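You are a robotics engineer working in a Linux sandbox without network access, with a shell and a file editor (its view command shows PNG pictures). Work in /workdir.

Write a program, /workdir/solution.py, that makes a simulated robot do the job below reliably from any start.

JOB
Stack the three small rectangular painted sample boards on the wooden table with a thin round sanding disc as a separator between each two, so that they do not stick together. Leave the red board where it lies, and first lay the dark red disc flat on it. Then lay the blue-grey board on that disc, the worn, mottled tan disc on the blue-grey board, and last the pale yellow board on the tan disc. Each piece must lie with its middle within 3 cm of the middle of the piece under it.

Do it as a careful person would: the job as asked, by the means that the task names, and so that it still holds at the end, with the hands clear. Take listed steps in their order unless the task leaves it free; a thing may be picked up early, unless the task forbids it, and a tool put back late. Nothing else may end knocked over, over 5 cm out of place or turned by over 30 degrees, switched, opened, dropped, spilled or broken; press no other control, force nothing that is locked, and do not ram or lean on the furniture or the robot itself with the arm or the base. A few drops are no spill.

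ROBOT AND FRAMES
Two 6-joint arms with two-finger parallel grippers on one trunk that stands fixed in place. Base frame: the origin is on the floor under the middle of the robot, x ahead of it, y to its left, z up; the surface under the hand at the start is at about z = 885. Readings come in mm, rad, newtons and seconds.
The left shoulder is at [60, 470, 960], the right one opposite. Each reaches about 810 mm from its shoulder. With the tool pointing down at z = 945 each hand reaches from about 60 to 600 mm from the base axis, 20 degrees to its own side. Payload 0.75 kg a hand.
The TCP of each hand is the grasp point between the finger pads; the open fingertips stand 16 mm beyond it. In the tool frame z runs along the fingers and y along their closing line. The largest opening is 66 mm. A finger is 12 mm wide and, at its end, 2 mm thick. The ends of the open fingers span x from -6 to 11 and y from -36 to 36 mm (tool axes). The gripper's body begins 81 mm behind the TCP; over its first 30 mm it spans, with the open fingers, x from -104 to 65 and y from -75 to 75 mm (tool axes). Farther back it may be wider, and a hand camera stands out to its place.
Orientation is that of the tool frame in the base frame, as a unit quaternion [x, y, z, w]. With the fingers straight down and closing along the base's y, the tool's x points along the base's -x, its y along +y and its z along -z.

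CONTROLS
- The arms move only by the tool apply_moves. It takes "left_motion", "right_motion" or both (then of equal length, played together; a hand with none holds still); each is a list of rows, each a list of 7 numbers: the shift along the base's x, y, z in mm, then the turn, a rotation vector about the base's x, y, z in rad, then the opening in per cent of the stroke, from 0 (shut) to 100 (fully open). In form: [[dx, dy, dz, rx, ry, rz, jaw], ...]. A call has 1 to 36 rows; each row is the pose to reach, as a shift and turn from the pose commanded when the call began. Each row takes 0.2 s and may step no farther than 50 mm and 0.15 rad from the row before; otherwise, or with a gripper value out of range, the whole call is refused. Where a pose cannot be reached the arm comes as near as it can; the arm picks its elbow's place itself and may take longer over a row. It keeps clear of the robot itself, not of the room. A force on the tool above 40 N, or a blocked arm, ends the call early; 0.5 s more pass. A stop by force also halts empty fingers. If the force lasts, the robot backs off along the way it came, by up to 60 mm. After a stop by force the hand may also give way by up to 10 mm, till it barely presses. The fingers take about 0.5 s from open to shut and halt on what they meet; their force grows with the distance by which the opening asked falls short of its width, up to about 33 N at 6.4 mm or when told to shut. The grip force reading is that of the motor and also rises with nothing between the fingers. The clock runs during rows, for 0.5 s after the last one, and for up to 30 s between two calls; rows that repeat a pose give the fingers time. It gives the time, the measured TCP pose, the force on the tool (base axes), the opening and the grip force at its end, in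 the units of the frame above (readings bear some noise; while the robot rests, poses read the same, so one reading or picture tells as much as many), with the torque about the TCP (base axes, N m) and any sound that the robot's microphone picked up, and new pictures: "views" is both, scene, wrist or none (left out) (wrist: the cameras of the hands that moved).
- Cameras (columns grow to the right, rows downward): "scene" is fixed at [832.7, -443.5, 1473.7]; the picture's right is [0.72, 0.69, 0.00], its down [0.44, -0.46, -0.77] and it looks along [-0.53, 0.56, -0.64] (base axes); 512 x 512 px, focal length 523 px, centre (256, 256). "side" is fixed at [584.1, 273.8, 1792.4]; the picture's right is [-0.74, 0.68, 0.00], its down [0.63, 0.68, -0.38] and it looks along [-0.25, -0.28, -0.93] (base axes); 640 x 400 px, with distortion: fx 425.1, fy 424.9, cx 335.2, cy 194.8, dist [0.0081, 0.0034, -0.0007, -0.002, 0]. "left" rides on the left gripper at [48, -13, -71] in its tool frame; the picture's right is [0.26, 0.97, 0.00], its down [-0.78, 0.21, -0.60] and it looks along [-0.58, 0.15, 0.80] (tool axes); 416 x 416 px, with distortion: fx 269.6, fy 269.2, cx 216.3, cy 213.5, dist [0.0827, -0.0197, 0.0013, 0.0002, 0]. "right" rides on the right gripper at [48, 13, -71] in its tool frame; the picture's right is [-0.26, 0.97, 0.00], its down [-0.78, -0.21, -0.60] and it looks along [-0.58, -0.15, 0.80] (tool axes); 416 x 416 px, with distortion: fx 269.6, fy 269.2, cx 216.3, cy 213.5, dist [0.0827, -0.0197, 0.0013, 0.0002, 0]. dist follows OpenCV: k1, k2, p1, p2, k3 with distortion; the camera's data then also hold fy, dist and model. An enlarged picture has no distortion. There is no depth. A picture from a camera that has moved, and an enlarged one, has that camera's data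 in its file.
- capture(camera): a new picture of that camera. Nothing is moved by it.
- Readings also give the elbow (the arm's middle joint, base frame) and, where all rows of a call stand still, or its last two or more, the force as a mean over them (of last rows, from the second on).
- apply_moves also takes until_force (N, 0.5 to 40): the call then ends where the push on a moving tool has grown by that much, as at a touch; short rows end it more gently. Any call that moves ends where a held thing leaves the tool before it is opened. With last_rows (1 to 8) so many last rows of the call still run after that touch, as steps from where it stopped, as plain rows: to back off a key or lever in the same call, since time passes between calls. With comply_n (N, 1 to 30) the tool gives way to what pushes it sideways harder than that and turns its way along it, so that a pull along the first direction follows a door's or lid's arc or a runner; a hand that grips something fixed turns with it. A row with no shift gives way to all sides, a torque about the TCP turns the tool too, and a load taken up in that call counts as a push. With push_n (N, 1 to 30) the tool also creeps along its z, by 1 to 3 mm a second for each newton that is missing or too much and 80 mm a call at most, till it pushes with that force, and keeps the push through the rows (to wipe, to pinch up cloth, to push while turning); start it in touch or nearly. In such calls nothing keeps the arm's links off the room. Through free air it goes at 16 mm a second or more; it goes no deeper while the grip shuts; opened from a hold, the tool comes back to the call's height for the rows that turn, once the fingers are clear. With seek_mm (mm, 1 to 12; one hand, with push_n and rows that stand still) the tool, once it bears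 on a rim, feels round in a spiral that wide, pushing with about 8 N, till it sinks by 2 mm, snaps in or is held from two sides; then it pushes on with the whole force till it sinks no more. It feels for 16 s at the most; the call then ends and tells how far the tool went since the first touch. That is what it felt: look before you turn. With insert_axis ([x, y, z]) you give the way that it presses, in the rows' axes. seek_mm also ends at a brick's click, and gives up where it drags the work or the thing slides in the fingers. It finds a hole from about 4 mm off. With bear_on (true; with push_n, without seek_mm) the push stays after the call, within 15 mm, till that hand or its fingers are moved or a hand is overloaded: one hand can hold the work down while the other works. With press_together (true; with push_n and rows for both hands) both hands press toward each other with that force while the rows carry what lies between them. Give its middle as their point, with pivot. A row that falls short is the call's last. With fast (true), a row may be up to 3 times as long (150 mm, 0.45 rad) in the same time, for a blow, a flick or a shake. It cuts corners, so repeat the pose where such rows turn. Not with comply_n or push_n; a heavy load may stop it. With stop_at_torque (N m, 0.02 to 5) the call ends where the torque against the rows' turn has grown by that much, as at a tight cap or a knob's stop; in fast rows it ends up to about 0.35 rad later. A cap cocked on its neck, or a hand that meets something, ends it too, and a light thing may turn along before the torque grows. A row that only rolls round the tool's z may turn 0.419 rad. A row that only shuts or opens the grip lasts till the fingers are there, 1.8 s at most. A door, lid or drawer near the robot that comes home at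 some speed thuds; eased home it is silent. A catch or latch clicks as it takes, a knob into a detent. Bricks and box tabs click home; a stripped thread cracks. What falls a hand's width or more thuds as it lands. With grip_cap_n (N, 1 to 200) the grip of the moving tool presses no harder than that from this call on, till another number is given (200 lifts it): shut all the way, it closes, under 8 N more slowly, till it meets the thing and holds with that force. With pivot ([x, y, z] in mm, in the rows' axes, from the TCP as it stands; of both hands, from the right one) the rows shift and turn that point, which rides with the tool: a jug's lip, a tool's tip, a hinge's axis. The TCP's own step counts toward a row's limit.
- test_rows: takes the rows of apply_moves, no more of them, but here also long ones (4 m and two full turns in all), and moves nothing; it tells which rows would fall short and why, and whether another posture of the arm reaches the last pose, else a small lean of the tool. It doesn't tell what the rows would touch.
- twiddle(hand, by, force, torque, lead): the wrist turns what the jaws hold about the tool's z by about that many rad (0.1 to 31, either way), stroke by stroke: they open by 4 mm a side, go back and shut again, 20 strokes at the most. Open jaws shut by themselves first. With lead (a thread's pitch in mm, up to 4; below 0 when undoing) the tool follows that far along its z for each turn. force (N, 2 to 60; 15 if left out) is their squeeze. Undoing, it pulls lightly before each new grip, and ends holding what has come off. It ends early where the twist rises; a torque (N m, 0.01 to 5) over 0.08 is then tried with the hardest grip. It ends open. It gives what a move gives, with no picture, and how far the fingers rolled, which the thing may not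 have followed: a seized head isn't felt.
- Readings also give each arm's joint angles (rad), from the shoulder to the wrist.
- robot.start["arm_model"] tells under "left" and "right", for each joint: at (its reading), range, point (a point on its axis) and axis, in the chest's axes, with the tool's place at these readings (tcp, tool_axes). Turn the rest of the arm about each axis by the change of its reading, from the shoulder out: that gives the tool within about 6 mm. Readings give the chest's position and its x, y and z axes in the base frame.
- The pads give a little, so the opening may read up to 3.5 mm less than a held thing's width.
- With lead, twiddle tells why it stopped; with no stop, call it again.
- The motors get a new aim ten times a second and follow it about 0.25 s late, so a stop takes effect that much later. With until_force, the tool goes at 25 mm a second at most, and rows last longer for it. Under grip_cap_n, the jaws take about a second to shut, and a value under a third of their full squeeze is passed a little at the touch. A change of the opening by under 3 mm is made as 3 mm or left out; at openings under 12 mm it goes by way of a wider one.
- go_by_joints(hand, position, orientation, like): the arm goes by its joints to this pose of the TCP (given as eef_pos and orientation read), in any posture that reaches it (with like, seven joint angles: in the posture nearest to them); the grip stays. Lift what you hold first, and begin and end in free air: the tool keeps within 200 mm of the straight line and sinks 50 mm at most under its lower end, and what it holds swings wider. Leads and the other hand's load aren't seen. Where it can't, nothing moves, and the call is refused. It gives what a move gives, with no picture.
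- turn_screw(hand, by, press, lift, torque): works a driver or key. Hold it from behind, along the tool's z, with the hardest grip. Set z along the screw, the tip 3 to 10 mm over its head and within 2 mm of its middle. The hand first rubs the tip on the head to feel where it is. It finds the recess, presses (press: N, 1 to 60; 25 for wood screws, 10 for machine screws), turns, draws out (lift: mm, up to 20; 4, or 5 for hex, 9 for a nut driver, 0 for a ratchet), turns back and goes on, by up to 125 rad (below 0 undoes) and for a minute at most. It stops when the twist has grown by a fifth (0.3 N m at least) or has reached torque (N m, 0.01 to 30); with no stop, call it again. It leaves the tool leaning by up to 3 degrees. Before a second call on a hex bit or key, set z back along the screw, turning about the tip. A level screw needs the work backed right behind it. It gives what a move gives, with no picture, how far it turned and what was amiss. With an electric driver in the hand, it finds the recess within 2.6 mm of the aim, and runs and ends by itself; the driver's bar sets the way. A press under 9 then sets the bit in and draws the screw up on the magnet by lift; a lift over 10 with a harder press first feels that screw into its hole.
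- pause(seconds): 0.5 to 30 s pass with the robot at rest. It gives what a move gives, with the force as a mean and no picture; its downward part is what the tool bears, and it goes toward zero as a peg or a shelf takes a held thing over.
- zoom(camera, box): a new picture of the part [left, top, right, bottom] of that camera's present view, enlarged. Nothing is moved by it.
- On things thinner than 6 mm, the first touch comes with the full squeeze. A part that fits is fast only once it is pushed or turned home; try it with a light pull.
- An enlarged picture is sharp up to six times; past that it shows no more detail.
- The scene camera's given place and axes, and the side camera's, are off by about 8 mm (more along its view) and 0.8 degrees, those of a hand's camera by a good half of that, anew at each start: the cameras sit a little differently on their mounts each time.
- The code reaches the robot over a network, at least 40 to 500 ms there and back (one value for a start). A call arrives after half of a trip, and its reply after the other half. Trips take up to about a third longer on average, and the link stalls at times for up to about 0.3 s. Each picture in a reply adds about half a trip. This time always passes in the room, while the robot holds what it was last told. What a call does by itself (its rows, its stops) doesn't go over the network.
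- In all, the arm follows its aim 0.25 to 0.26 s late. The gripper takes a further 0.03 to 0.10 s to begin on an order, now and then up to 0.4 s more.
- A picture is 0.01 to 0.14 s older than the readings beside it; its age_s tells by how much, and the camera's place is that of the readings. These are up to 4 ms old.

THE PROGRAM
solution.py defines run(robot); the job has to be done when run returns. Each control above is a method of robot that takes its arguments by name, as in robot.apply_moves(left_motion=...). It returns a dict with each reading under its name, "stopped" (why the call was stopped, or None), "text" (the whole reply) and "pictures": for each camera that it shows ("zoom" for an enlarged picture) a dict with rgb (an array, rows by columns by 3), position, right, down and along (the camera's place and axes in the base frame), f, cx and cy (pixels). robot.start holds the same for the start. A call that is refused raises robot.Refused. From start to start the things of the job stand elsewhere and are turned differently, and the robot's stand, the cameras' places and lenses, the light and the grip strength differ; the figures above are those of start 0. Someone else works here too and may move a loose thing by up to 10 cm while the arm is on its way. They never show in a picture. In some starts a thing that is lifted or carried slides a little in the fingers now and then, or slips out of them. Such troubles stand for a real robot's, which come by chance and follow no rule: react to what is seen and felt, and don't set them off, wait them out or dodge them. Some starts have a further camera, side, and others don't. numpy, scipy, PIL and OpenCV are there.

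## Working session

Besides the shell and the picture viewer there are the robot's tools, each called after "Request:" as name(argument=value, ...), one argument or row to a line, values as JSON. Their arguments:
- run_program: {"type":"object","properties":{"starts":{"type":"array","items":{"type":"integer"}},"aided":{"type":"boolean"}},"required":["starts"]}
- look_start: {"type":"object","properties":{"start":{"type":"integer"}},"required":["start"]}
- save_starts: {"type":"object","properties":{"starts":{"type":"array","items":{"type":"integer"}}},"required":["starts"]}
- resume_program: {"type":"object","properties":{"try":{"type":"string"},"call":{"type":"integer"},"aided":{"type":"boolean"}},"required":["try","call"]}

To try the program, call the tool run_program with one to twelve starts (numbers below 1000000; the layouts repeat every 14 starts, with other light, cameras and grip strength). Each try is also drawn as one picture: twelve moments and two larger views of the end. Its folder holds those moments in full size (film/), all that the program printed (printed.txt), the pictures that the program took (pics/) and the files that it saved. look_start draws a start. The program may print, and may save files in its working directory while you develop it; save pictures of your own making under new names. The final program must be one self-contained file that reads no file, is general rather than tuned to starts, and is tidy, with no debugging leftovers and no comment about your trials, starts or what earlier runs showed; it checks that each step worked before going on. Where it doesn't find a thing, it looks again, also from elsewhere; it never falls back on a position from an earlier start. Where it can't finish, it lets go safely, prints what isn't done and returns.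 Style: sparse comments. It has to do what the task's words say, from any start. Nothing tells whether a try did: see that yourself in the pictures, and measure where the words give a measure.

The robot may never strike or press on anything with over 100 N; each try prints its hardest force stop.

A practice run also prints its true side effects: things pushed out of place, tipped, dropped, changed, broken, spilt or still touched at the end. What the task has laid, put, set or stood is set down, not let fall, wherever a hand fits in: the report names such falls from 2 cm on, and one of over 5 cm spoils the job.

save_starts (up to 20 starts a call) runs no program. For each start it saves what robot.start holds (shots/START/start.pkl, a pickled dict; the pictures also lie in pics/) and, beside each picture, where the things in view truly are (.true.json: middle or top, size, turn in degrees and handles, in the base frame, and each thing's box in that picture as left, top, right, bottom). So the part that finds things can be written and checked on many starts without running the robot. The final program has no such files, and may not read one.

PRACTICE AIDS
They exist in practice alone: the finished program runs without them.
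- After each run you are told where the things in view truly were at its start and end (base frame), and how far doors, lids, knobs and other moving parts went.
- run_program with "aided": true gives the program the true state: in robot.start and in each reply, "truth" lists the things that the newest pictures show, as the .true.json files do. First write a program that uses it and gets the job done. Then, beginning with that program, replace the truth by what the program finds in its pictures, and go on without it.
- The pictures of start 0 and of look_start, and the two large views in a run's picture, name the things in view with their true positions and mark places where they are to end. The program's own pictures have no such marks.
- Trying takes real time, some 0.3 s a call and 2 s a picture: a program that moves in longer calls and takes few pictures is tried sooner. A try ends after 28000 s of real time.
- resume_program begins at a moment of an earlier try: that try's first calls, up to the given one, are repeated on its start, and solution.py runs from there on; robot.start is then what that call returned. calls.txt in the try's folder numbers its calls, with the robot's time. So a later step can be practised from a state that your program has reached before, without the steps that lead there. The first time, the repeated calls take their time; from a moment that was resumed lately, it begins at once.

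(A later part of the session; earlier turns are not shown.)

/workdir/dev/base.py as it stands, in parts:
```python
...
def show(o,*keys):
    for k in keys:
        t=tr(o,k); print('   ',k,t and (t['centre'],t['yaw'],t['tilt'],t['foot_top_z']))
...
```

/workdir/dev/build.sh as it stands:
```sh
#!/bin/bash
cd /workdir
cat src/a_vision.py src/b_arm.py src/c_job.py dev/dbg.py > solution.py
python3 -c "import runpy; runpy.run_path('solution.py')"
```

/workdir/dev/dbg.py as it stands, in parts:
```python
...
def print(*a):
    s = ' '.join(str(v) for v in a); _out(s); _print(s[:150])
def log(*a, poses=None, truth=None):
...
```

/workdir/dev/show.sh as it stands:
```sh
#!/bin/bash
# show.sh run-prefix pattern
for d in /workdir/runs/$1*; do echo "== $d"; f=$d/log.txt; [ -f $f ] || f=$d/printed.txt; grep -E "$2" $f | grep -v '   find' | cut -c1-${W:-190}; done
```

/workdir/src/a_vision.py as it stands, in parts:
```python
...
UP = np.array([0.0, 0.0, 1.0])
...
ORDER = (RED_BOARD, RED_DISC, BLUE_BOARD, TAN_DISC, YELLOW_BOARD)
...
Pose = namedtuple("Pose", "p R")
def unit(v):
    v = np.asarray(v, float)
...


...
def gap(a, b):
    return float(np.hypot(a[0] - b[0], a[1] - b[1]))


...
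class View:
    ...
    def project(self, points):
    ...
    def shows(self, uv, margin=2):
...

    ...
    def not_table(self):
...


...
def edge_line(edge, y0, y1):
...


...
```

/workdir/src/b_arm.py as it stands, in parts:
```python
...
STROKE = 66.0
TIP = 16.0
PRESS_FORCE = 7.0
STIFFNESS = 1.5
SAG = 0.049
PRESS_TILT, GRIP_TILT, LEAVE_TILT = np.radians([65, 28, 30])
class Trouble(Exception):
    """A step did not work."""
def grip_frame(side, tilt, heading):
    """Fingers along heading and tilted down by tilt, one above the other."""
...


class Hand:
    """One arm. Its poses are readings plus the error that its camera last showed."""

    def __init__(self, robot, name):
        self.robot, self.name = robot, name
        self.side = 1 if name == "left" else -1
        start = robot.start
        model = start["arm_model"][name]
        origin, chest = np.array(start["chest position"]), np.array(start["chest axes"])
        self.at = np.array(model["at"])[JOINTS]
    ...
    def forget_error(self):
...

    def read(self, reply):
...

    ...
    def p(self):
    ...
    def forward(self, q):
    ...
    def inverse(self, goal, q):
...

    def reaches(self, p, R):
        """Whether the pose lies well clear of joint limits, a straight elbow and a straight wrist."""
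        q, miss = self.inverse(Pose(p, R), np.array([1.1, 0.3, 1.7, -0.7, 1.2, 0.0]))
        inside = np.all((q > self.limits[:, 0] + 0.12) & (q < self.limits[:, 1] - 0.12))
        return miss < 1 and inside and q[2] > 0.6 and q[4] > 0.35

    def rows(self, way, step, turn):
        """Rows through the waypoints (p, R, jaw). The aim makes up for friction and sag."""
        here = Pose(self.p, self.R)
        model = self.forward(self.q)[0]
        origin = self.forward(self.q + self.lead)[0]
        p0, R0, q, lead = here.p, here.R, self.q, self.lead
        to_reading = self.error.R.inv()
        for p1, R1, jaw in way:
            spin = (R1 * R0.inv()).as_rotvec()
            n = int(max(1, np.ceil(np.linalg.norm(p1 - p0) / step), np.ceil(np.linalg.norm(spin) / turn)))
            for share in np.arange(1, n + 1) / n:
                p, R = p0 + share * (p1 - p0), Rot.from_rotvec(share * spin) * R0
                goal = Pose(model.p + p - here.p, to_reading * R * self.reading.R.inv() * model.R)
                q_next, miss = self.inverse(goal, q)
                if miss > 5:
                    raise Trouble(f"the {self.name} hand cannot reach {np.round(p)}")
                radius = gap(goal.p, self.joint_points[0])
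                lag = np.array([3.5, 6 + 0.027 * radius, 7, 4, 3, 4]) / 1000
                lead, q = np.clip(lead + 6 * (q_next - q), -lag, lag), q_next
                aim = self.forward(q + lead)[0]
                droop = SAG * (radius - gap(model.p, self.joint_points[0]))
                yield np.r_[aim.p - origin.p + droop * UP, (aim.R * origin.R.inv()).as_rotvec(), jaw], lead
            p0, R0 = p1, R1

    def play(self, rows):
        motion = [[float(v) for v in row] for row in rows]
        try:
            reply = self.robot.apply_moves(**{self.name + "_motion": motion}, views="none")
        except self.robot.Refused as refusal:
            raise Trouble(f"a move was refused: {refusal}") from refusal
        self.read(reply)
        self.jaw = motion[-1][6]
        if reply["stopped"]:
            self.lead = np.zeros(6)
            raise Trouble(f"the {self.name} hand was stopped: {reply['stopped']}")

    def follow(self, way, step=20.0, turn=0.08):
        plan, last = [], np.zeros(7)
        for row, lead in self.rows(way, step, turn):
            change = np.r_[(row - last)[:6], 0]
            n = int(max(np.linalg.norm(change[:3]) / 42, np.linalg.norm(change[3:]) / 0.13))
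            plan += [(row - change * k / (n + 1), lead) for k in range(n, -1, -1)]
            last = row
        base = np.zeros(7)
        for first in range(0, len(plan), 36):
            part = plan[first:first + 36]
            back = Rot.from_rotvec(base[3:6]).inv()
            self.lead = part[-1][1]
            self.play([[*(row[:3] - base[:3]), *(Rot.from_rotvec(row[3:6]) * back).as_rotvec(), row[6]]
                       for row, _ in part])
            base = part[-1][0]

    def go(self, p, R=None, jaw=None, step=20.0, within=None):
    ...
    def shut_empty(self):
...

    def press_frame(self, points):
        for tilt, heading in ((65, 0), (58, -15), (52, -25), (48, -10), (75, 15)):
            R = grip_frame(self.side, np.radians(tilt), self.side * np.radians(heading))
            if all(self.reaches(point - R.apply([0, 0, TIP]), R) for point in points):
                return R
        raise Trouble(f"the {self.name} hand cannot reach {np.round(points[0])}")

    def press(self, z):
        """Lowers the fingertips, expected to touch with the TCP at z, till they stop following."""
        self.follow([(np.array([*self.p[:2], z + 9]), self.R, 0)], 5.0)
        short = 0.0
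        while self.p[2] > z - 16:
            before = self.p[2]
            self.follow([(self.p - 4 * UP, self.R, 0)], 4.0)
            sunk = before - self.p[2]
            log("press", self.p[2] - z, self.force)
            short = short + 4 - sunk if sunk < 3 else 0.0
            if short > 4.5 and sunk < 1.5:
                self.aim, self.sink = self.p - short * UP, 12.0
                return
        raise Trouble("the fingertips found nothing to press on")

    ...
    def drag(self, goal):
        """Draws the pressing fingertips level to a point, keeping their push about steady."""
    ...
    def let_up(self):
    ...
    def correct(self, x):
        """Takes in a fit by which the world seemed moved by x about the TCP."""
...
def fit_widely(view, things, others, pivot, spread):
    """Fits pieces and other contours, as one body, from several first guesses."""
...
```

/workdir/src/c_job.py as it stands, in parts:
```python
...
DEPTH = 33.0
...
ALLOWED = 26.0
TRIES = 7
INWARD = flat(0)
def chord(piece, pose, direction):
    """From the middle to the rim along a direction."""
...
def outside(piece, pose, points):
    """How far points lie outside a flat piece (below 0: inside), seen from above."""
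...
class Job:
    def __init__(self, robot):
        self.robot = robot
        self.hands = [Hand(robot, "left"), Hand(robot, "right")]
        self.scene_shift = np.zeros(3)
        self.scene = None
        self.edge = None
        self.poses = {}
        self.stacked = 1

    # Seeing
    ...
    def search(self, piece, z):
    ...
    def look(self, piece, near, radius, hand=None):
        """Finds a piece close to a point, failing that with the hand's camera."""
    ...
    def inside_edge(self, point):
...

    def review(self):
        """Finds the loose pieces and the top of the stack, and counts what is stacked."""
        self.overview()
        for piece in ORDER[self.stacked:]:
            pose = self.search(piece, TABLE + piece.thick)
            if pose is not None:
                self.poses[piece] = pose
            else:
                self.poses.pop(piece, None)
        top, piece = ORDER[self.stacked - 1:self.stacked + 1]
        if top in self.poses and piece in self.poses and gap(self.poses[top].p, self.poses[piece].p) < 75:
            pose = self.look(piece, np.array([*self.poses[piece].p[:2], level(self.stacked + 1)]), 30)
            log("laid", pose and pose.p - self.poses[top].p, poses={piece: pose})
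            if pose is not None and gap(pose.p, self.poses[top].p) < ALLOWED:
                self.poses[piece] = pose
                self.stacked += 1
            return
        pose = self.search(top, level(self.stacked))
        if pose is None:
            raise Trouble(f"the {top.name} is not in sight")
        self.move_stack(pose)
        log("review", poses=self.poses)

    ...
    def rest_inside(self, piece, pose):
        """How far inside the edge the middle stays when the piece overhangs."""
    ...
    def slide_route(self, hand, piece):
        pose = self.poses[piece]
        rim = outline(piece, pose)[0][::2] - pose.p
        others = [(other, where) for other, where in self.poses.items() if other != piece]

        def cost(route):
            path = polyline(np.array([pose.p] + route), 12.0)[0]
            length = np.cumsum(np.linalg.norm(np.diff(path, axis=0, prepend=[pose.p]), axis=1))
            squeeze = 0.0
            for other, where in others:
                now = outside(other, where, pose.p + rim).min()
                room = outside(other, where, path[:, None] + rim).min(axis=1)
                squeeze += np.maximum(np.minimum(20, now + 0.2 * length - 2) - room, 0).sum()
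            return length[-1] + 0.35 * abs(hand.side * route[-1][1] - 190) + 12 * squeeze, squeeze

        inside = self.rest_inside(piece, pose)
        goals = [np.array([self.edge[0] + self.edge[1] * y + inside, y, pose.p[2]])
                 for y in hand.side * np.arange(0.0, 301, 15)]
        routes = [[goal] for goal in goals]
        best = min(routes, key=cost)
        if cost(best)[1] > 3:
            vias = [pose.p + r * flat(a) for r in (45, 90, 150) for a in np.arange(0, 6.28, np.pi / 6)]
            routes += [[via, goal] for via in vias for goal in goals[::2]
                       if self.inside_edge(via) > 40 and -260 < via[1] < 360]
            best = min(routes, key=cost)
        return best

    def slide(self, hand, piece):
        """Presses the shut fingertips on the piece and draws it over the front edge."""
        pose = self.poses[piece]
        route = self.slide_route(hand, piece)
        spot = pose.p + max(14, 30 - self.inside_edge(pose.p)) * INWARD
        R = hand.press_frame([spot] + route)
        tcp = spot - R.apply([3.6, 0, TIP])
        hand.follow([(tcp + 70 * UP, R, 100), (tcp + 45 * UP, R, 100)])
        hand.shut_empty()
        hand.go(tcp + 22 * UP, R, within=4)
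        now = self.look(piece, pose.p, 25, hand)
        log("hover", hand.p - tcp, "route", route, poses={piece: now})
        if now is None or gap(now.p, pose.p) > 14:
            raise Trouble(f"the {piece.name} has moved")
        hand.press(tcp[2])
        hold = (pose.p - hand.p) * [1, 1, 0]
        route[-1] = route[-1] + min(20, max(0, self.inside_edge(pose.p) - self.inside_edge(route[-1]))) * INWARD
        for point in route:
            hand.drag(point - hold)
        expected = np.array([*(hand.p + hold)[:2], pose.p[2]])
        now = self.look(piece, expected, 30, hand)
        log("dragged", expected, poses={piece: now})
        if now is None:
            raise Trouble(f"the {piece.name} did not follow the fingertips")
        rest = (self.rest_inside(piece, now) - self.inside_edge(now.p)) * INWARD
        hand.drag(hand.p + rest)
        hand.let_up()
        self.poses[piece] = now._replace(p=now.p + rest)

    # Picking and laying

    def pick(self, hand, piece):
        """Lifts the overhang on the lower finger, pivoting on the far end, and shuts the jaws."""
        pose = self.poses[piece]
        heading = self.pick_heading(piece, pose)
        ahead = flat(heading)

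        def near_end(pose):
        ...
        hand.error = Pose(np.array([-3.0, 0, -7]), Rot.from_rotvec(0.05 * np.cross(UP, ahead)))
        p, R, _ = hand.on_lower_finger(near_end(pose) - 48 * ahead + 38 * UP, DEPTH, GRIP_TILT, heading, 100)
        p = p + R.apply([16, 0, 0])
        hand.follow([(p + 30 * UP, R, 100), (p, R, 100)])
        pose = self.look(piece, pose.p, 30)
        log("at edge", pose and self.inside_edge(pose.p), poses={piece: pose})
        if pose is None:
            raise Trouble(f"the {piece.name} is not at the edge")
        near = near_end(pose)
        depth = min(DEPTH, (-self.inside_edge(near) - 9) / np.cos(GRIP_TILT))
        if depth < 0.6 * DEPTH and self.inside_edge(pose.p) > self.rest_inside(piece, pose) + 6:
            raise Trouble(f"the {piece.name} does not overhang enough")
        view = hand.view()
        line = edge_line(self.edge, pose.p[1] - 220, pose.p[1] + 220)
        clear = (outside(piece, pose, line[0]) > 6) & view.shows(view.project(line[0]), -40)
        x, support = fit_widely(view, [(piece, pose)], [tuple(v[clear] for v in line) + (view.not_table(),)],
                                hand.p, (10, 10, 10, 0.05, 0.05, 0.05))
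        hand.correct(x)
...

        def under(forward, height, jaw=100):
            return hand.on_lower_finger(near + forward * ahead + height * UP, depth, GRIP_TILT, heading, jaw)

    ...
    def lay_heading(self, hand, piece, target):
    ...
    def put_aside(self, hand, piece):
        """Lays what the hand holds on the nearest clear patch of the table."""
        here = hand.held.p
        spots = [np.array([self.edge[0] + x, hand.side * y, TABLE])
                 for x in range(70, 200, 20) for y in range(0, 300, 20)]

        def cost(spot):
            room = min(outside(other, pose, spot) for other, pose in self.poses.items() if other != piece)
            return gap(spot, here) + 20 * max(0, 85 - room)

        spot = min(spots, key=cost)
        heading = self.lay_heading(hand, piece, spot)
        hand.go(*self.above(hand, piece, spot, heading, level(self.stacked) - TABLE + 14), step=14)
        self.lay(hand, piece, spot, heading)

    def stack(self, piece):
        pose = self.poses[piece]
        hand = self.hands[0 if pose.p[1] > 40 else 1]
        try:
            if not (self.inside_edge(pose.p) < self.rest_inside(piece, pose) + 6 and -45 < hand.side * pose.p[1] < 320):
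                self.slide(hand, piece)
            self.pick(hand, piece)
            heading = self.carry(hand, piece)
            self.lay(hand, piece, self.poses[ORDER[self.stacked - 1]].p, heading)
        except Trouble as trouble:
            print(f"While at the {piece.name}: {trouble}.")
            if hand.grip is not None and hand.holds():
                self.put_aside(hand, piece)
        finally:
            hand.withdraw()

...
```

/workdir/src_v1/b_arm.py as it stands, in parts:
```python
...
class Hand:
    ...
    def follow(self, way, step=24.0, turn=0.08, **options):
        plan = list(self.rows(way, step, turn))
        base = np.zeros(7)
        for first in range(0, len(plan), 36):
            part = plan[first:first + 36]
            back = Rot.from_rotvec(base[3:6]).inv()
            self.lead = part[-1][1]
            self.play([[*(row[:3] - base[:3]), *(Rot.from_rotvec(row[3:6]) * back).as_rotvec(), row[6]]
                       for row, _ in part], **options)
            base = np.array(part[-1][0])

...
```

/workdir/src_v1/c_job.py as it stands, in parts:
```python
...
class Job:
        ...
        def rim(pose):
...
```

```bash
cd /workdir && python3 - <<'EOF'
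import glob,re,numpy as np
for d in sorted(glob.glob('runs/012*')):
    out=[];F=[];x0=None
    for l in open(d+'/printed.txt'):
        nums=lambda s:[float(v) for v in re.findall(r'-?\d+\.?\d*',s)]
        if ' hover ' in l:
            m=re.search(r'(\w+)=\[(.*?)\]',l); F=[]; x0=nums(m.group(2))[0] if m else None; name=m.group(1) if m else '?'
        if ' drag ' in l: F.append(nums(l.split(']')[-2])[2])
        if ' dragged ' in l and 'None' not in l:
            e=nums(l.split('dragged')[1].split(']')[0]); m=re.search(r'=\[(.*?)\] err\[(.*?)\]',l); p=nums(m.group(1)); er=nums(m.group(2))
            out.append(f"{name} {x0-e[0]:.0f}:lag {p[0]-e[0]:.0f}{'!' if abs(er[0])>8 else ''} F{np.round(F).astype(int).tolist()}")
    print(d[-7:],' | '.join(out[:5]))
EOF
```

```text
start14 new 90:lag 0 F[6, 9] | slate 266:lag 3 F[5, 6, 5, 7, 7, 12] | used 99:lag 5 F[6, 8] | straw 262:lag 12 F[4, 4, 7, 6, 8]
start16 new 96:lag 2 F[6, 9] | slate 276:lag 9 F[3, 4, 6, 7, 9, 9] | used 95:lag 4 F[6, 6] | straw 233:lag 10 F[4, 4, 5, 7, 8]
start18 new 92:lag 5 F[7, 8] | slate 238:lag 5 F[5, 6, 4, 8, 10] | used 94:lag 4 F[6, 9] | straw 266:lag 3 F[4, 4, 5, 6, 10]
start19 new 111:lag 8 F[5, 7, 7] | slate 271:lag 15 F[1, 1, 4, 6, 7] | used 92:lag 5 F[4, 6] | straw 221:lag 18 F[3, 4, 5, 7, 7]
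start20 new 99:lag 6 F[4, 8] | slate 258:lag 8 F[4, 6, 6, 8, 7] | used 96:lag 9 F[5, 7] | straw 253:lag 21 F[4, 4, 6, 7, 6]
start21 new 88:lag 6 F[6, 9] | slate 270:lag 3 F[3, 6, 5, 6, 9, 10] | used 95:lag 3 F[6, 6] | straw 227:lag 1 F[3, 4, 6, 8, 9]
start22 new 115:lag 2 F[7, 6, 8] | slate 280:lag 0 F[5, 6, 6, 6, 9, 10] | used 94:lag 6 F[7, 6] | straw 249:lag 6 F[3, 4, 5, 7, 9]
start23 new 104:lag 22 F[6, 5] | slate 292:lag 28! F[1, 1, 4, 5, 4, 7] | slate 10:lag 15 F[8] | used 98:lag 22 F[5, 3] | straw 236:lag 24 F[2, 4, 6, 7, 8]
start24 new 85:lag 3 F[8, 12] | slate 239:lag 14 F[5, 5, 7, 8, 11] | used 98:lag 6 F[6, 5] | straw 251:lag 16 F[4, 5, 5, 9, 9]
start25 new 98:lag 9 F[8, 6] | slate 261:lag 19 F[3, 6, 6, 7, 8] | used 94:lag 7 F[6, 8] | straw 281:lag 31 F[3, 6, 6, 6, 7, 11]
start26 new 109:lag 13 F[7, 8, 9] | slate 259:lag 28 F[3, 6, 6, 8, 11] | slate -0:lag 0 F[8] | used 95:lag 15 F[7, 8] | straw 280:lag 15! F[4, 4, 6, 7, 8, 9]
start27 new 37:lag 29 F[15] | slate 242:lag 28 F[6, 7, 8, 8, 10] | used 33:lag 27 F[6] | used 22:lag 19 F[6] | used 11:lag 10 F[6]
```

```bash
cd /workdir
cp -r src src_v2 && python3 - <<'EOF'
b=open('src/b_arm.py').read()
old=b[b.index("    def reaches(self"):b.index("    def rows(self")]
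new='''    def reaches(self, p, R, elbow=0.6):
        """Whether the pose lies well clear of joint limits, a straight elbow and a straight wrist."""
        q, miss = self.inverse(Pose(p, R), np.array([1.1, 0.3, 1.7, -0.7, 1.2, 0.0]))
        inside = np.all((q > self.limits[:, 0] + 0.12) & (q < self.limits[:, 1] - 0.12))
        return miss < 1 and inside and q[2] > elbow and q[4] > 0.35

'''
b=b.replace(old,new)
old=b[b.index("    def rows(self"):b.index("    def play(self")]
new='''    def rows(self, way, step, turn):
        """Rows through the waypoints (p, R, jaw). The aim makes up for friction and sag."""
        here = Pose(self.p, self.R)
        model = self.forward(self.q)[0]
        origin = self.forward(self.q + self.lead)[0]
        p0, R0, q, lead, last = here.p, here.R, self.q, self.lead, np.zeros(7)
        to_reading = self.error.R.inv()
        for p1, R1, jaw in way:
            spin = (R1 * R0.inv()).as_rotvec()
            n = int(max(1, np.ceil(np.linalg.norm(p1 - p0) / step), np.ceil(np.linalg.norm(spin) / turn)))
            for share in np.arange(1, n + 1) / n:
                p, R = p0 + share * (p1 - p0), Rot.from_rotvec(share * spin) * R0
                goal = Pose(model.p + p - here.p, to_reading * R * self.reading.R.inv() * model.R)
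                q_next, miss = self.inverse(goal, q)
                if miss > 5:
                    raise Trouble(f"the {self.name} hand cannot reach {np.round(p)}")
                radius = gap(goal.p, self.joint_points[0])
                lag = np.array([3.5, 6 + 0.027 * radius, 7, 4, 3, 4]) / 1000
                lead = np.clip(lead + 6 * (q_next - q), -lag, lag)
                aim = self.forward(q_next + lead)[0]
                droop = SAG * (radius - gap(model.p, self.joint_points[0]))
                row = np.r_[aim.p - origin.p + droop * UP, (aim.R * origin.R.inv()).as_rotvec(), jaw]
                change = np.r_[(row - last)[:6], 0]
                # A stretched arm that moves fast reads its own friction as a collision.
                haste = abs(q_next[2] - q[2]) / np.clip(0.12 * q_next[2] - 0.06, 0.03, 0.2)
                extra = int(max(np.linalg.norm(change[:3]) / 42, np.linalg.norm(change[3:]) / 0.13, haste))
                for k in range(extra, -1, -1):
                    yield row - change * k / (extra + 1), lead
                q, last = q_next, row
            p0, R0 = p1, R1

'''
b=b.replace(old,new)
old=b[b.index("        plan, last = [], np.zeros(7)"):b.index("        base = np.zeros(7)")]
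b=b.replace(old,"        plan = list(self.rows(way, step, turn))\n")
old=b[b.index("    def press_frame(self"):b.index("    def press(self")]
new='''    def press_frame(self, points, elbow):
        """The steepest frame in which the fingertips reach all these points, or None."""
        for tilt, heading in ((65, 0), (58, -15), (52, -20), (75, 15)):
            R = grip_frame(self.side, np.radians(tilt), self.side * np.radians(heading))
            if all(self.reaches(point - R.apply(FINGERTIP), R, elbow) for point in points):
                return R
        return None

'''
b=b.replace(old,new)
b=b.replace("TIP = 16.0\n","TIP = 16.0\nFINGERTIP = np.array([3.6, 0, TIP])\n")
b=b.replace('''class Hand:
''','''def finger_front(R, height, direction):
    """How far the shut fingers, so high above their tip, stand out along a direction."""
    tips = R.apply([[x, y, 0] for x in (-5, 5) for y in (-2, 2)])
    edges = R.apply([[x, y, -24] for x in (-6, 6) for y in (-7.6, 7.6)])
    rise = np.maximum(height + tips[:, 2].min() - tips[:, 2], 0) / edges[:, 2]
    return float(((tips + rise[:, None] * edges) @ direction).max())


class Hand:
''')
open('src/b_arm.py','w').write(b)

c=open('src/c_job.py').read()
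old=c[c.index("    def slide(self"):c.index("    # Picking and laying")]
new='''    def at_edge(self, hand, piece):
        pose = self.poses[piece]
        return self.inside_edge(pose.p) < self.rest_inside(piece, pose) + 9 and -45 < hand.side * pose.p[1] < 320

    def align(self, hand, piece, others=()):
        """Corrects the hand's pose by what its camera shows of a piece."""
        x, support = fit_widely(hand.view(), [(piece, self.poses[piece])], list(others),
                                hand.p, (10, 10, 10, 0.05, 0.05, 0.05))
        log("wrist", hand.error.p, np.degrees(hand.error.R.as_rotvec()), x[:3], support)
        if support[0] < 0.45:
            raise Trouble(f"the {hand.name} camera does not show the {piece.name}")
        hand.correct(x)

    def touch_down(self, hand, piece, spot, R, exact):
        """Presses the shut fingertips on a spot on or beside the piece, if that still lies where it did."""
        pose = self.poses[piece]
        tcp = spot - R.apply(FINGERTIP)
        over = tcp + (pose.p[2] - spot[2]) * UP
        hand.follow([(over + 70 * UP, R, 100), (over + 50 * UP, R, 100)])
        now = self.look(piece, pose.p, 25, hand)
        log("hover", hand.p - tcp, poses={piece: now})
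        if now is None or gap(now.p, pose.p) > 10:
            raise Trouble(f"the {piece.name} has moved")
        if exact:
            self.align(hand, piece)
        hand.shut_empty()
        hand.go(over + 22 * UP, R, within=2.5 if exact else 4)
        hand.press(tcp[2])

    def plan_stroke(self, hand, piece):
        """The spot to press on, the hand's frame, and the way that the piece goes in one stroke."""
        pose = self.poses[piece]
        route = self.slide_route(hand, piece)
        back = unit(pose.p - route[0])
        plans = [(pose.p + max(14, 30 - self.inside_edge(pose.p)) * INWARD, route)]
        if gap(pose.p, route[0]) > 110:
            plans.append((pose.p - (chord(piece, pose, back) - 18) * back, [route[0] + 70 * back]))
        if self.strokes[piece] >= (1 if piece.round else 3):
            behind = pose.p + (chord(piece, pose, back) + 9) * back - piece.thick * UP
            if self.room(piece, behind) > 12:
                plans.insert(0, (behind, route[:1]))
        for elbow in (1.05, 0.7):
            for spot, way in plans:
                R = hand.press_frame([spot] + [point + spot - pose.p for point in way], elbow)
                if R is not None:
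                    return spot, R, way
        raise Trouble(f"the {hand.name} hand cannot reach the {piece.name}")

    def slide(self, hand, piece):
        """One stroke toward the front edge. If the fingertips slip on the face, later ones go behind the rim."""
        pose = self.poses[piece]
        spot, R, way = self.plan_stroke(hand, piece)
        log("stroke", spot - pose.p, way)
        self.touch_down(hand, piece, spot, R, outside(piece, pose, spot) > -25)
        self.strokes[piece] += 1
        hold = (pose.p - hand.p) * [1, 1, 0]
        last = unit(way[-1] - ([pose.p] + way)[-2])
        spare = min(20, gap(pose.p, way[-1]))
        for point in way[:-1] + [way[-1] - spare * last]:
            hand.drag(point - hold)
        expected = np.array([*(hand.p + hold)[:2], pose.p[2]])
        now = self.look(piece, expected - 12 * last, 40, hand)
        log("dragged", expected, poses={piece: now})
        if now is None:
            raise Trouble(f"the {piece.name} did not follow the fingertips")
        rest = last * np.clip((way[-1] - now.p) @ last + 3, 0, spare + 14)
        hand.drag(hand.p + rest)
        hand.let_up()
        hand.forget_error()
        self.poses[piece] = now._replace(p=now.p + rest)

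'''
c=c.replace(old,new)
old=c[c.index("        near = near_end(pose)\n"):c.index("        def under(forward")]
new='''        self.poses[piece] = pose
        if not self.at_edge(hand, piece):
            raise Trouble(f"the {piece.name} does not overhang enough")
        near = near_end(pose)
        depth = min(DEPTH, (-self.inside_edge(near) - 9) / np.cos(GRIP_TILT))
        line = edge_line(self.edge, pose.p[1] - 220, pose.p[1] + 220)
        clear = (outside(piece, pose, line[0]) > 6) & view.shows(view.project(line[0]), -40)
        self.align(hand, piece, [tuple(v[clear] for v in line) + (view.not_table(),)])

'''
new='''        self.poses[piece] = pose
        if not self.at_edge(hand, piece):
            raise Trouble(f"the {piece.name} does not overhang enough")
        near = near_end(pose)
        depth = min(DEPTH, (-self.inside_edge(near) - 9) / np.cos(GRIP_TILT))
        self.align(hand, piece)

'''
c=c.replace(old,new)
old=c[c.index("    def align(self"):c.index("    def touch_down")]
new='''    def align(self, hand, piece):
        """Corrects the hand's pose by what its camera shows of a piece and of the table's edge."""
        pose, view = self.poses[piece], hand.view()
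        line = edge_line(self.edge, pose.p[1] - 220, pose.p[1] + 220)
        clear = (outside(piece, pose, line[0]) > 6) & view.shows(view.project(line[0]), -40)
        edge = [tuple(v[clear] for v in line) + (view.not_table(),)] if clear.sum() > 5 else []
        x, support = fit_widely(view, [(piece, pose)], edge, hand.p, (10, 10, 10, 0.05, 0.05, 0.05))
        if support[0] < 0.45:
            raise Trouble(f"the {hand.name} camera does not show the {piece.name}")
        hand.correct(x)
        log("wrist", hand.error.p, np.degrees(hand.error.R.as_rotvec()), support)

'''
c=c.replace(old,new)
c=c.replace('''    def review(self):''','''    def room(self, piece, point):
        """From a point to the nearest of the other pieces."""
        return min(outside(other, pose, point) for other, pose in self.poses.items() if other != piece)

    def review(self):''')
old=c[c.index("        def cost(spot):"):c.index("        heading = self.lay_heading(hand, piece, spot)")]
c=c.replace(old,"        spot = min(spots, key=lambda spot: gap(spot, here) + 20 * max(0, 85 - self.room(piece, spot)))\n")
c=c.replace("for x in range(70, 200, 20) for y in range(0, 300, 20)]\n\n","for x in range(70, 200, 20) for y in range(0, 300, 20)]\n")
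old=c[c.index("            if not (self.inside_edge(pose.p) <"):c.index("            self.pick(hand, piece)")]
c=c.replace(old,'''            if not self.at_edge(hand, piece):
                self.slide(hand, piece)
            if not self.at_edge(hand, piece):
                return
''')
c=c.replace("        self.stacked = 1\n","        self.strokes = dict.fromkeys(ORDER, 0)\n        self.stacked = 1\n")
c=c.replace("TRIES = 7","TRIES = 12")
open('src/c_job.py','w').write(c)
EOF
dev/build.sh
```

```text
(no output)
```

Request:
run_program(
  starts=[27,23,26,19],
  aided=true,
)

```text
start 27: the program ran to its end; ended at 160 s after 80 calls; force stops 0; side effects: none; picture: runs/015_start27/film.png
truly, at the start (base frame, mm): new sanding disc middle [369.0, 310.0, 886.0], turned 15.0 degrees; brick sample board middle [420.0, 105.0, 888.0], turned -102.0 degrees; slate sample board middle [526.0, 343.0, 888.0], turned 90.0 degrees; used sanding disc middle [390.0, -20.0, 886.0], turned 90.0 degrees; straw sample board middle [530.0, -7.0, 888.0], turned 90.0 degrees
truly, at the end (base frame, mm): new sanding disc middle [353.0, 302.0, 886.0], turned 16.0 degrees; brick sample board middle [420.0, 105.0, 888.0], turned -102.0 degrees; slate sample board middle [526.0, 343.0, 888.0], turned 90.0 degrees; used sanding disc middle [390.0, -20.0, 886.0], turned 90.0 degrees; straw sample board middle [530.0, -7.0, 888.0], turned 90.0 degrees
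While at the dark red disc: the dark red disc did not follow the fingertips.
While at the dark red disc: the left camera does not show the dark red disc.
While at the dark red disc: the left camera does not show the dark red disc.
While at the dark red disc: the left camera does not show the dark red disc.
While at the dark red disc: the left camera does not show the dark red disc.
While at the dark red disc: the left camera does not show the dark red disc.
While at the dark red disc: the left camera does not show the dark red disc.
While at the dark red disc: the left camera does not show the dark red disc.
While at the dark red disc: the left camera does not show the dark red disc.
While at the dark red disc: the left camera does not show the dark red disc.
While at the dark red disc: the left camera does not show the dark red disc.
While at the dark red disc: the left camera does not show the dark red disc.
Stopped: the dark red disc could not be laid in 12 tries. Not stacked: dark red disc, blue-grey board, tan disc, pale yellow board.

start 23: the program ran to its end; ended at 152 s after 83 calls; force stops 0; side effects: none; picture: runs/015_start23/film.png
truly, at the start (base frame, mm): new sanding disc middle [446.0, 183.0, 886.0], turned -27.0 degrees; brick sample board middle [485.0, 34.0, 888.0], turned -104.0 degrees; slate sample board middle [630.0, 149.0, 888.0], turned 90.0 degrees; used sanding disc middle [440.0, -170.0, 886.0], turned 90.0 degrees; straw sample board middle [574.0, -194.0, 888.0], turned 90.0 degrees
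truly, at the end (base frame, mm): new sanding disc middle [332.0, 194.0, 886.0], turned -27.0 degrees; brick sample board middle [485.0, 34.0, 888.0], turned -104.0 degrees; slate sample board middle [630.0, 149.0, 888.0], turned 90.0 degrees; used sanding disc middle [440.0, -170.0, 886.0], turned 90.0 degrees; straw sample board middle [574.0, -194.0, 888.0], turned 90.0 degrees
While at the dark red disc: the dark red disc does not overhang enough.
While at the dark red disc: the left camera does not show the dark red disc.
While at the dark red disc: the left camera does not show the dark red disc.
While at the dark red disc: the left camera does not show the dark red disc.
While at the dark red disc: the left camera does not show the dark red disc.
While at the dark red disc: the left camera does not show the dark red disc.
While at the dark red disc: the left camera does not show the dark red disc.
While at the dark red disc: the left camera does not show the dark red disc.
While at the dark red disc: the left camera does not show the dark red disc.
While at the dark red disc: the left camera does not show the dark red disc.
While at the dark red disc: the left camera does not show the dark red disc.
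While at the dark red disc: the left camera does not show the dark red disc.
Stopped: the dark red disc could not be laid in 12 tries. Not stacked: dark red disc, blue-grey board, tan disc, pale yellow board.

start 26: the program ran to its end; ended at 136 s after 84 calls; force stops 0; side effects: none; picture: runs/015_start26/film.png
truly, at the start (base frame, mm): new sanding disc middle [406.0, 240.0, 886.0], turned 97.0 degrees; brick sample board middle [429.0, 38.0, 888.0], turned -81.0 degrees; slate sample board middle [554.0, 212.0, 888.0], turned 90.0 degrees; used sanding disc middle [390.0, -120.0, 886.0], turned 90.0 degrees; straw sample board middle [574.0, -146.0, 888.0], turned 90.0 degrees
truly, at the end (base frame, mm): new sanding disc middle [281.0, 187.0, 886.0], turned 97.0 degrees; brick sample board middle [429.0, 38.0, 888.0], turned -81.0 degrees; slate sample board middle [554.0, 212.0, 888.0], turned 90.0 degrees; used sanding disc middle [390.0, -120.0, 886.0], turned 90.0 degrees; straw sample board middle [574.0, -146.0, 888.0], turned 90.0 degrees
While at the dark red disc: the dark red disc does not overhang enough.
While at the dark red disc: the left camera does not show the dark red disc.
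While at the dark red disc: the left camera does not show the dark red disc.
While at the dark red disc: the left camera does not show the dark red disc.
While at the dark red disc: the left camera does not show the dark red disc.
While at the dark red disc: the left camera does not show the dark red disc.
While at the dark red disc: the left camera does not show the dark red disc.
While at the dark red disc: the left camera does not show the dark red disc.
While at the dark red disc: the left camera does not show the dark red disc.
While at the dark red disc: the left camera does not show the dark red disc.
While at the dark red disc: the left camera does not show the dark red disc.
While at the dark red disc: the left camera does not show the dark red disc.
Stopped: the dark red disc could not be laid in 12 tries. Not stacked: dark red disc, blue-grey board, tan disc, pale yellow board.

start 19: the program ran to its end; ended at 361 s after 208 calls; force stops 0; side effects: none; picture: runs/015_start19/film.png
truly, at the start (base frame, mm): new sanding disc middle [459.0, 181.0, 886.0], turned 176.0 degrees; brick sample board middle [488.0, 37.0, 888.0], turned 75.0 degrees; slate sample board middle [619.0, 180.0, 888.0], turned 90.0 degrees; used sanding disc middle [440.0, -120.0, 886.0], turned 90.0 degrees; straw sample board middle [568.0, -150.0, 888.0], turned 90.0 degrees
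truly, at the end (base frame, mm): new sanding disc middle [487.0, 37.0, 892.0], turned 177.0 degrees; brick sample board middle [488.0, 37.0, 888.0], turned 75.0 degrees; slate sample board middle [482.0, 39.0, 896.0], turned 88.0 degrees; used sanding disc middle [481.0, 38.0, 900.0], turned 91.0 degrees; straw sample board middle [475.0, 36.0, 904.0], turned 89.0 degrees
While at the blue-grey board: the blue-grey board does not overhang enough.
While at the pale yellow board: the pale yellow board does not overhang enough.
All five pieces are stacked.
```

```bash
cd /workdir && ls runs/015_start27; W=170 dev/show.sh 015_start2 'stroke|hover|dragged|at edge' | awk '/==/{n=0} n++<9'; W=170 dev/show.sh 015_start19 'stroke|dragged|at edge|wrist'; for s in 27 23 26; do ls runs/015_start$s/pics | grep 'left.png' | sed -n '2,3p'; done
```

```text
calls.txt
film
film.png
log.txt
pics
printed.txt
solution.py
== /workdir/runs/015_start23
[10 10s] stroke [14.  0.  0.] ([318.5 195.  887. ])
[12 24s] hover [-0.2  2.5 54.1] new=[445.2 181.4 886. ] err[-0.8 -1.6  0. ] y-27 t0
[22 36s] dragged [341.7 192.4 887. ] new=[359.4 188.7 886. ] err[ 0.4 -3.3  0. ] y-27 t0
[26 42s] at edge 32.52 new=[330.1 192.7 886. ] err[-1.9 -1.3  0. ] y-27 t0
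[28 46s] stroke [ 70.  -20.8  -2. ] ([318.5 195.  887. ])
[30 51s] hover [-1.1  1.7 55.6] new=[330.5 192.5 886. ] err[-1.5 -1.5  0. ] y-27 t0
[33 55s] stroke [ 70.  -20.8  -2. ] ([318.5 195.  887. ])
[35 61s] hover [-1.2  2.6 54.5] new=[330.5 192.5 886. ] err[-1.5 -1.5  0. ] y-27 t0
== /workdir/runs/015_start26
[10 10s] stroke [14.  0.  0.] ([268.8 195.  887. ])
[12 22s] hover [-1.2  1.4 53.1] new=[403.3 247.5 886. ] err[-2.7  7.5  0. ] y97 t0
[23 34s] dragged [292.2 201.1 887. ] new=[305.6 202.6 886. ] err[-1.4  4.6  0. ] y97 t0
[27 41s] at edge 30.34 new=[278.2 192.2 886. ] err[-2.8  5.2  0. ] y97 t0
[29 44s] stroke [ 68.8 -24.3  -2. ] ([268.8 195.  887. ])
[31 49s] hover [-1.5  2.4 55.1] new=[279.7 191.1 886. ] err[-1.3  4.1  0. ] y97 t0
[34 52s] stroke [ 68.9 -24.2  -2. ] ([268.8 195.  887. ])
[36 57s] hover [-0.2  0.8 53.4] new=[279.7 191.1 886. ] err[-1.3  4.1  0. ] y97 t0
== /workdir/runs/015_start27
[10 11s] stroke [14.  0.  0.] ([258. 270. 887.])
[12 25s] hover [-1.8  1.3 53.2] new=[367.6 311.9 886. ] err[-1.4  1.9  0. ] y15 t0
[23 39s] dragged [279.8 276.3 887. ] new=None
[25 43s] stroke [64.5 34.2 -2. ] ([258.6 255.  887. ])
[27 50s] hover [-1.8 -0.1 54.1] new=[350.6 304.9 886. ] err[-2.4  2.9  0. ] y16 t0
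[30 54s] stroke [64.5 34.2 -2. ] ([258.6 255.  887. ])
[32 60s] hover [-3.2 -0.8 55.3] new=[349.4 306.3 886. ] err[-3.6  4.3  0. ] y16 t0
[35 65s] stroke [64.5 34.2 -2. ] ([258.6 255.  887. ])
== /workdir/runs/015_start19
[10 10s] stroke [14.  0.  0.] ([323.6 195.  887. ])
[23 40s] dragged [347.6 194.5 887. ] new=[355.5 190.9 886. ] err[ 0.5 -3.1 -0. ] y176 t0
[27 47s] at edge 23.41 new=[326. 195. 886.] err[ 1. -3. -0.] y176 t0
[28 47s] wrist [ 0.7 -2.6  0.4] [-1.3 -0.1  1.7] (0.88 1.00)
[47 82s] stroke [14.  0.  0.] ([322.6 195.  891. ])
[63 110s] dragged [346.7 193.1 891. ] slate=[368.4 186.5 888. ] err[-0.6 -2.5  0. ] y90 t0
[67 117s] stroke [14.  0.  0.] ([322.6 195.  891. ])
[78 133s] dragged [342.3 188.8 891. ] slate=[348.2 186.4 888. ] err[ 2.2 -3.6  0. ] y90 t0
[82 140s] at edge 29.24 slate=[331.9 191.3 888. ] err[-0.1 -3.7  0. ] y90 t0
[84 144s] stroke [14.  0.  0.] ([322.6 195.  891. ])
[94 158s] dragged [334.6 191.2 891. ] slate=[335.5 190.6 888. ] err[ 3.5 -4.4  0. ] y90 t0
[98 166s] at edge 20.02 slate=[322.6 193.8 888. ] err[-0.4 -3.2  0. ] y90 t0
[99 166s] wrist [-1.3 -2.5  1.4] [-1.3 -0.2  1.9] (0.84 1.00)
[118 201s] stroke [14.  0.  0.] ([ 327.3 -165.   887. ])
[129 220s] dragged [ 347.2 -157.5  887. ] used=[ 352.3 -156.3  886. ] err[ 3.3 -3.3  0. ] y90 t0
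[133 227s] at edge 22.44 used=[ 328.7 -164.7  886. ] err[ 3.7 -2.7 -0. ] y90 t0
[134 227s] wrist [  1.4 -14.3  -6.4] [ 1.3  2.5 -3.1] (0.89 0.96)
[154 266s] stroke [14.  0.  0.] ([ 326.4 -180.   891. ])
[169 291s] dragged [ 348.3 -176.2  891. ] straw=[ 364.7 -173.9  888. ] err[ 3.7 -2.9 -0. ] y89 t0
[173 298s] at edge 32.51 straw=[ 338.9 -175.9  888. ] err[ 3.9 -2.9 -0. ] y89 t0
[175 302s] stroke [14.  0.  0.] ([ 326.4 -180.   891. ])
[184 315s] dragged [ 339.3 -176.   891. ] straw=[ 339.3 -175.7  888. ] err[ 4.3 -2.7 -0. ] y89 t0
[188 322s] at edge 21.65 straw=[ 328.  -177.9  888. ] err[ 4.  -2.9 -0. ] y89 t0
[189 322s] wrist [  2.2 -13.8  -7.3] [ 1.3  2.3 -2.7] (0.91 0.97)
029_left.png
036_left.png
038_left.png
044_left.png
038_left.png
044_left.png
```

```bash
cd /workdir && python3 - <<'EOF'
import cv2,numpy as np
fs=['runs/015_start27/pics/036_left.png','runs/015_start23/pics/038_left.png','runs/015_start26/pics/038_left.png']
cv2.imwrite('view/a.png',np.hstack([cv2.imread(f) for f in fs]))
EOF
```

```text
(no output)
```

View /workdir/view/a.png

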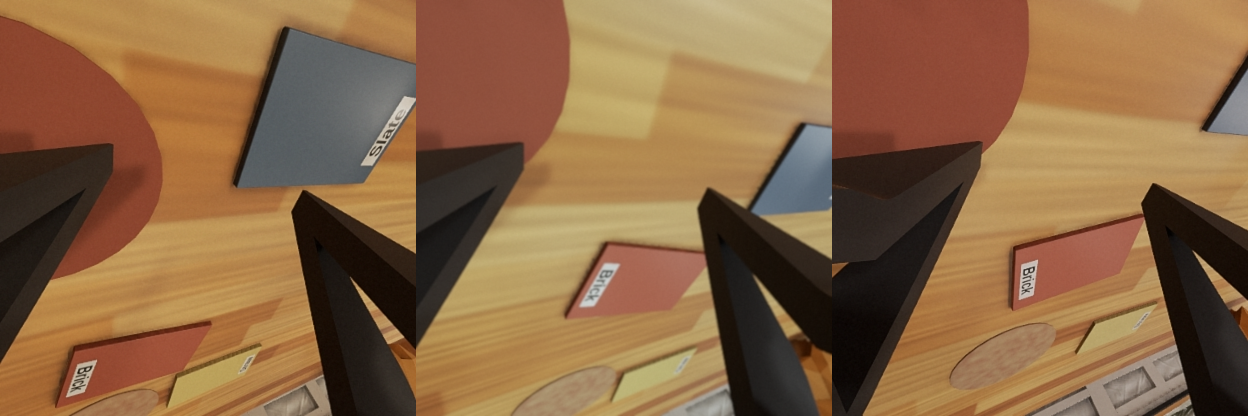

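```bash
cd /workdir && python3 - <<'EOF'
c=open('src/c_job.py').read()
old=c[c.index("    def touch_down"):c.index("    def plan_stroke")]
new='''    def touch_down(self, hand, piece, spot, R):
        """Presses the shut fingertips on a spot on or beside the piece, if that still lies where it did."""
        pose = self.poses[piece]
        tcp = spot - R.apply(FINGERTIP)
        over = tcp + (pose.p[2] - spot[2]) * UP
        near_rim = outside(piece, pose, spot) > -25
        watch = pose.p - R.apply([-15, 0, 95]) if near_rim else over + 50 * UP
        hand.follow([(watch + 20 * UP, R, 100), (watch, R, 100)])
        now = self.look(piece, pose.p, 25, hand)
        log("hover", hand.p - tcp, poses={piece: now})
        if now is None or gap(now.p, pose.p) > 10:
            raise Trouble(f"the {piece.name} has moved")
        if near_rim:
            self.align(hand, piece)
        hand.shut_empty()
        hand.go(over + 22 * UP, R, within=2.5 if near_rim else 4)
        hand.press(tcp[2])

'''
c=c.replace(old,new)
old=c[c.index("        self.touch_down(hand, piece, spot, R, outside"):c.index("        hand.drag(hand.p + rest)")]
new='''        self.touch_down(hand, piece, spot, R)
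        self.strokes[piece] += 1
        hold = (pose.p - hand.p) * [1, 1, 0]
        spare = np.clip(self.inside_edge(pose.p) - self.inside_edge(way[-1]), 0, 20)
        for point in way[:-1] + [way[-1] + spare * INWARD]:
            hand.drag(point - hold)
        expected = np.array([*(hand.p + hold)[:2], pose.p[2]])
        now = self.look(piece, expected + 0.08 * (pose.p - expected), 40, hand)
        log("dragged", expected, poses={piece: now})
        if now is None:
            raise Trouble(f"the {piece.name} did not follow the fingertips")
        # However much the piece seems to lag, its middle must stay on the table.
        need = self.inside_edge(now.p) - self.inside_edge(way[-1])
        rest = -np.clip(1.1 * need + 3, 0, spare + 16) * INWARD
'''
c=c.replace(old,new)
c=c.replace("self.rest_inside(piece, pose) + 9 and","self.rest_inside(piece, pose) + 11 and")
c=c.replace("for y in hand.side * np.arange(0.0, 301, 15)]","for y in hand.side * np.r_[np.clip(hand.side * pose.p[1], 0, 300), 0:301:15]]")
c=c.replace("self.poses[piece] = now._replace(p=now.p + rest)","self.poses[piece] = now._replace(p=now.p + 0.9 * rest)")
open('src/c_job.py','w').write(c)
EOF
dev/build.sh
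```

```text
(no output)
```

Request:
run_program(
  starts=[27,23,26],
  aided=true,
)

```text
start 27: the program ran to its end; ended at 422 s after 247 calls; force stops 0; side effects: none; picture: runs/016_start27/film.png
truly, at the start (base frame, mm): new sanding disc middle [369.0, 310.0, 886.0], turned 15.0 degrees; brick sample board middle [420.0, 105.0, 888.0], turned -102.0 degrees; slate sample board middle [526.0, 343.0, 888.0], turned 90.0 degrees; used sanding disc middle [390.0, -20.0, 886.0], turned 90.0 degrees; straw sample board middle [530.0, -7.0, 888.0], turned 90.0 degrees
truly, at the end (base frame, mm): new sanding disc middle [416.0, 105.0, 892.0], turned 8.0 degrees; brick sample board middle [420.0, 105.0, 888.0], turned -102.0 degrees; slate sample board middle [419.0, 105.0, 896.0], turned 91.0 degrees; used sanding disc middle [419.0, 106.0, 900.0], turned 94.0 degrees; straw sample board middle [419.0, 104.0, 904.0], turned 102.0 degrees
While at the dark red disc: the dark red disc did not follow the fingertips.
NOTE 42 left hand out of reach, approached as far as the arm can: row 9 (row 9: the arm would meet the robot's body; short by 3.0 mm and 0.017 rad)
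While at the tan disc: the tan disc did not follow the fingertips.
While at the pale yellow board: the pale yellow board did not follow the fingertips.
All five pieces are stacked.

start 23: the program ran to its end; ended at 352 s after 222 calls; force stops 0; side effects: none; picture: runs/016_start23/film.png
truly, at the start (base frame, mm): new sanding disc middle [446.0, 183.0, 886.0], turned -27.0 degrees; brick sample board middle [485.0, 34.0, 888.0], turned -104.0 degrees; slate sample board middle [630.0, 149.0, 888.0], turned 90.0 degrees; used sanding disc middle [440.0, -170.0, 886.0], turned 90.0 degrees; straw sample board middle [574.0, -194.0, 888.0], turned 90.0 degrees
truly, at the end (base frame, mm): new sanding disc middle [480.0, 34.0, 892.0], turned -26.0 degrees; brick sample board middle [485.0, 34.0, 888.0], turned -104.0 degrees; slate sample board middle [476.0, 34.0, 896.0], turned 90.0 degrees; used sanding disc middle [474.0, 34.0, 900.0], turned 92.0 degrees; straw sample board middle [474.0, 35.0, 904.0], turned 89.0 degrees
All five pieces are stacked.

start 26: the program ran to its end; ended at 261 s after 167 calls; force stops 0; side effects: none; picture: runs/016_start26/film.png
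truly, at the start (base frame, mm): new sanding disc middle [406.0, 240.0, 886.0], turned 97.0 degrees; brick sample board middle [429.0, 38.0, 888.0], turned -81.0 degrees; slate sample board middle [554.0, 212.0, 888.0], turned 90.0 degrees; used sanding disc middle [390.0, -120.0, 886.0], turned 90.0 degrees; straw sample board middle [574.0, -146.0, 888.0], turned 90.0 degrees
truly, at the end (base frame, mm): new sanding disc middle [430.0, 39.0, 892.0], turned 98.0 degrees; brick sample board middle [429.0, 38.0, 888.0], turned -81.0 degrees; slate sample board middle [430.0, 40.0, 896.0], turned 89.0 degrees; used sanding disc middle [283.0, -161.0, 886.0], turned 90.0 degrees; straw sample board middle [574.0, -146.0, 888.0], turned 90.0 degrees
While at the tan disc: the tan disc does not overhang enough.
While at the tan disc: the tan disc does not overhang enough.
While at the tan disc: the tan disc does not overhang enough.
While at the tan disc: the tan disc does not overhang enough.
While at the tan disc: the tan disc does not overhang enough.
While at the tan disc: the tan disc does not overhang enough.
While at the tan disc: the tan disc does not overhang enough.
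While at the tan disc: the tan disc does not overhang enough.
While at the tan disc: the tan disc does not overhang enough.
While at the tan disc: the tan disc does not overhang enough.
While at the tan disc: the tan disc does not overhang enough.
While at the tan disc: the tan disc does not overhang enough.
Stopped: the tan disc could not be laid in 12 tries. Not stacked: tan disc, pale yellow board.
```

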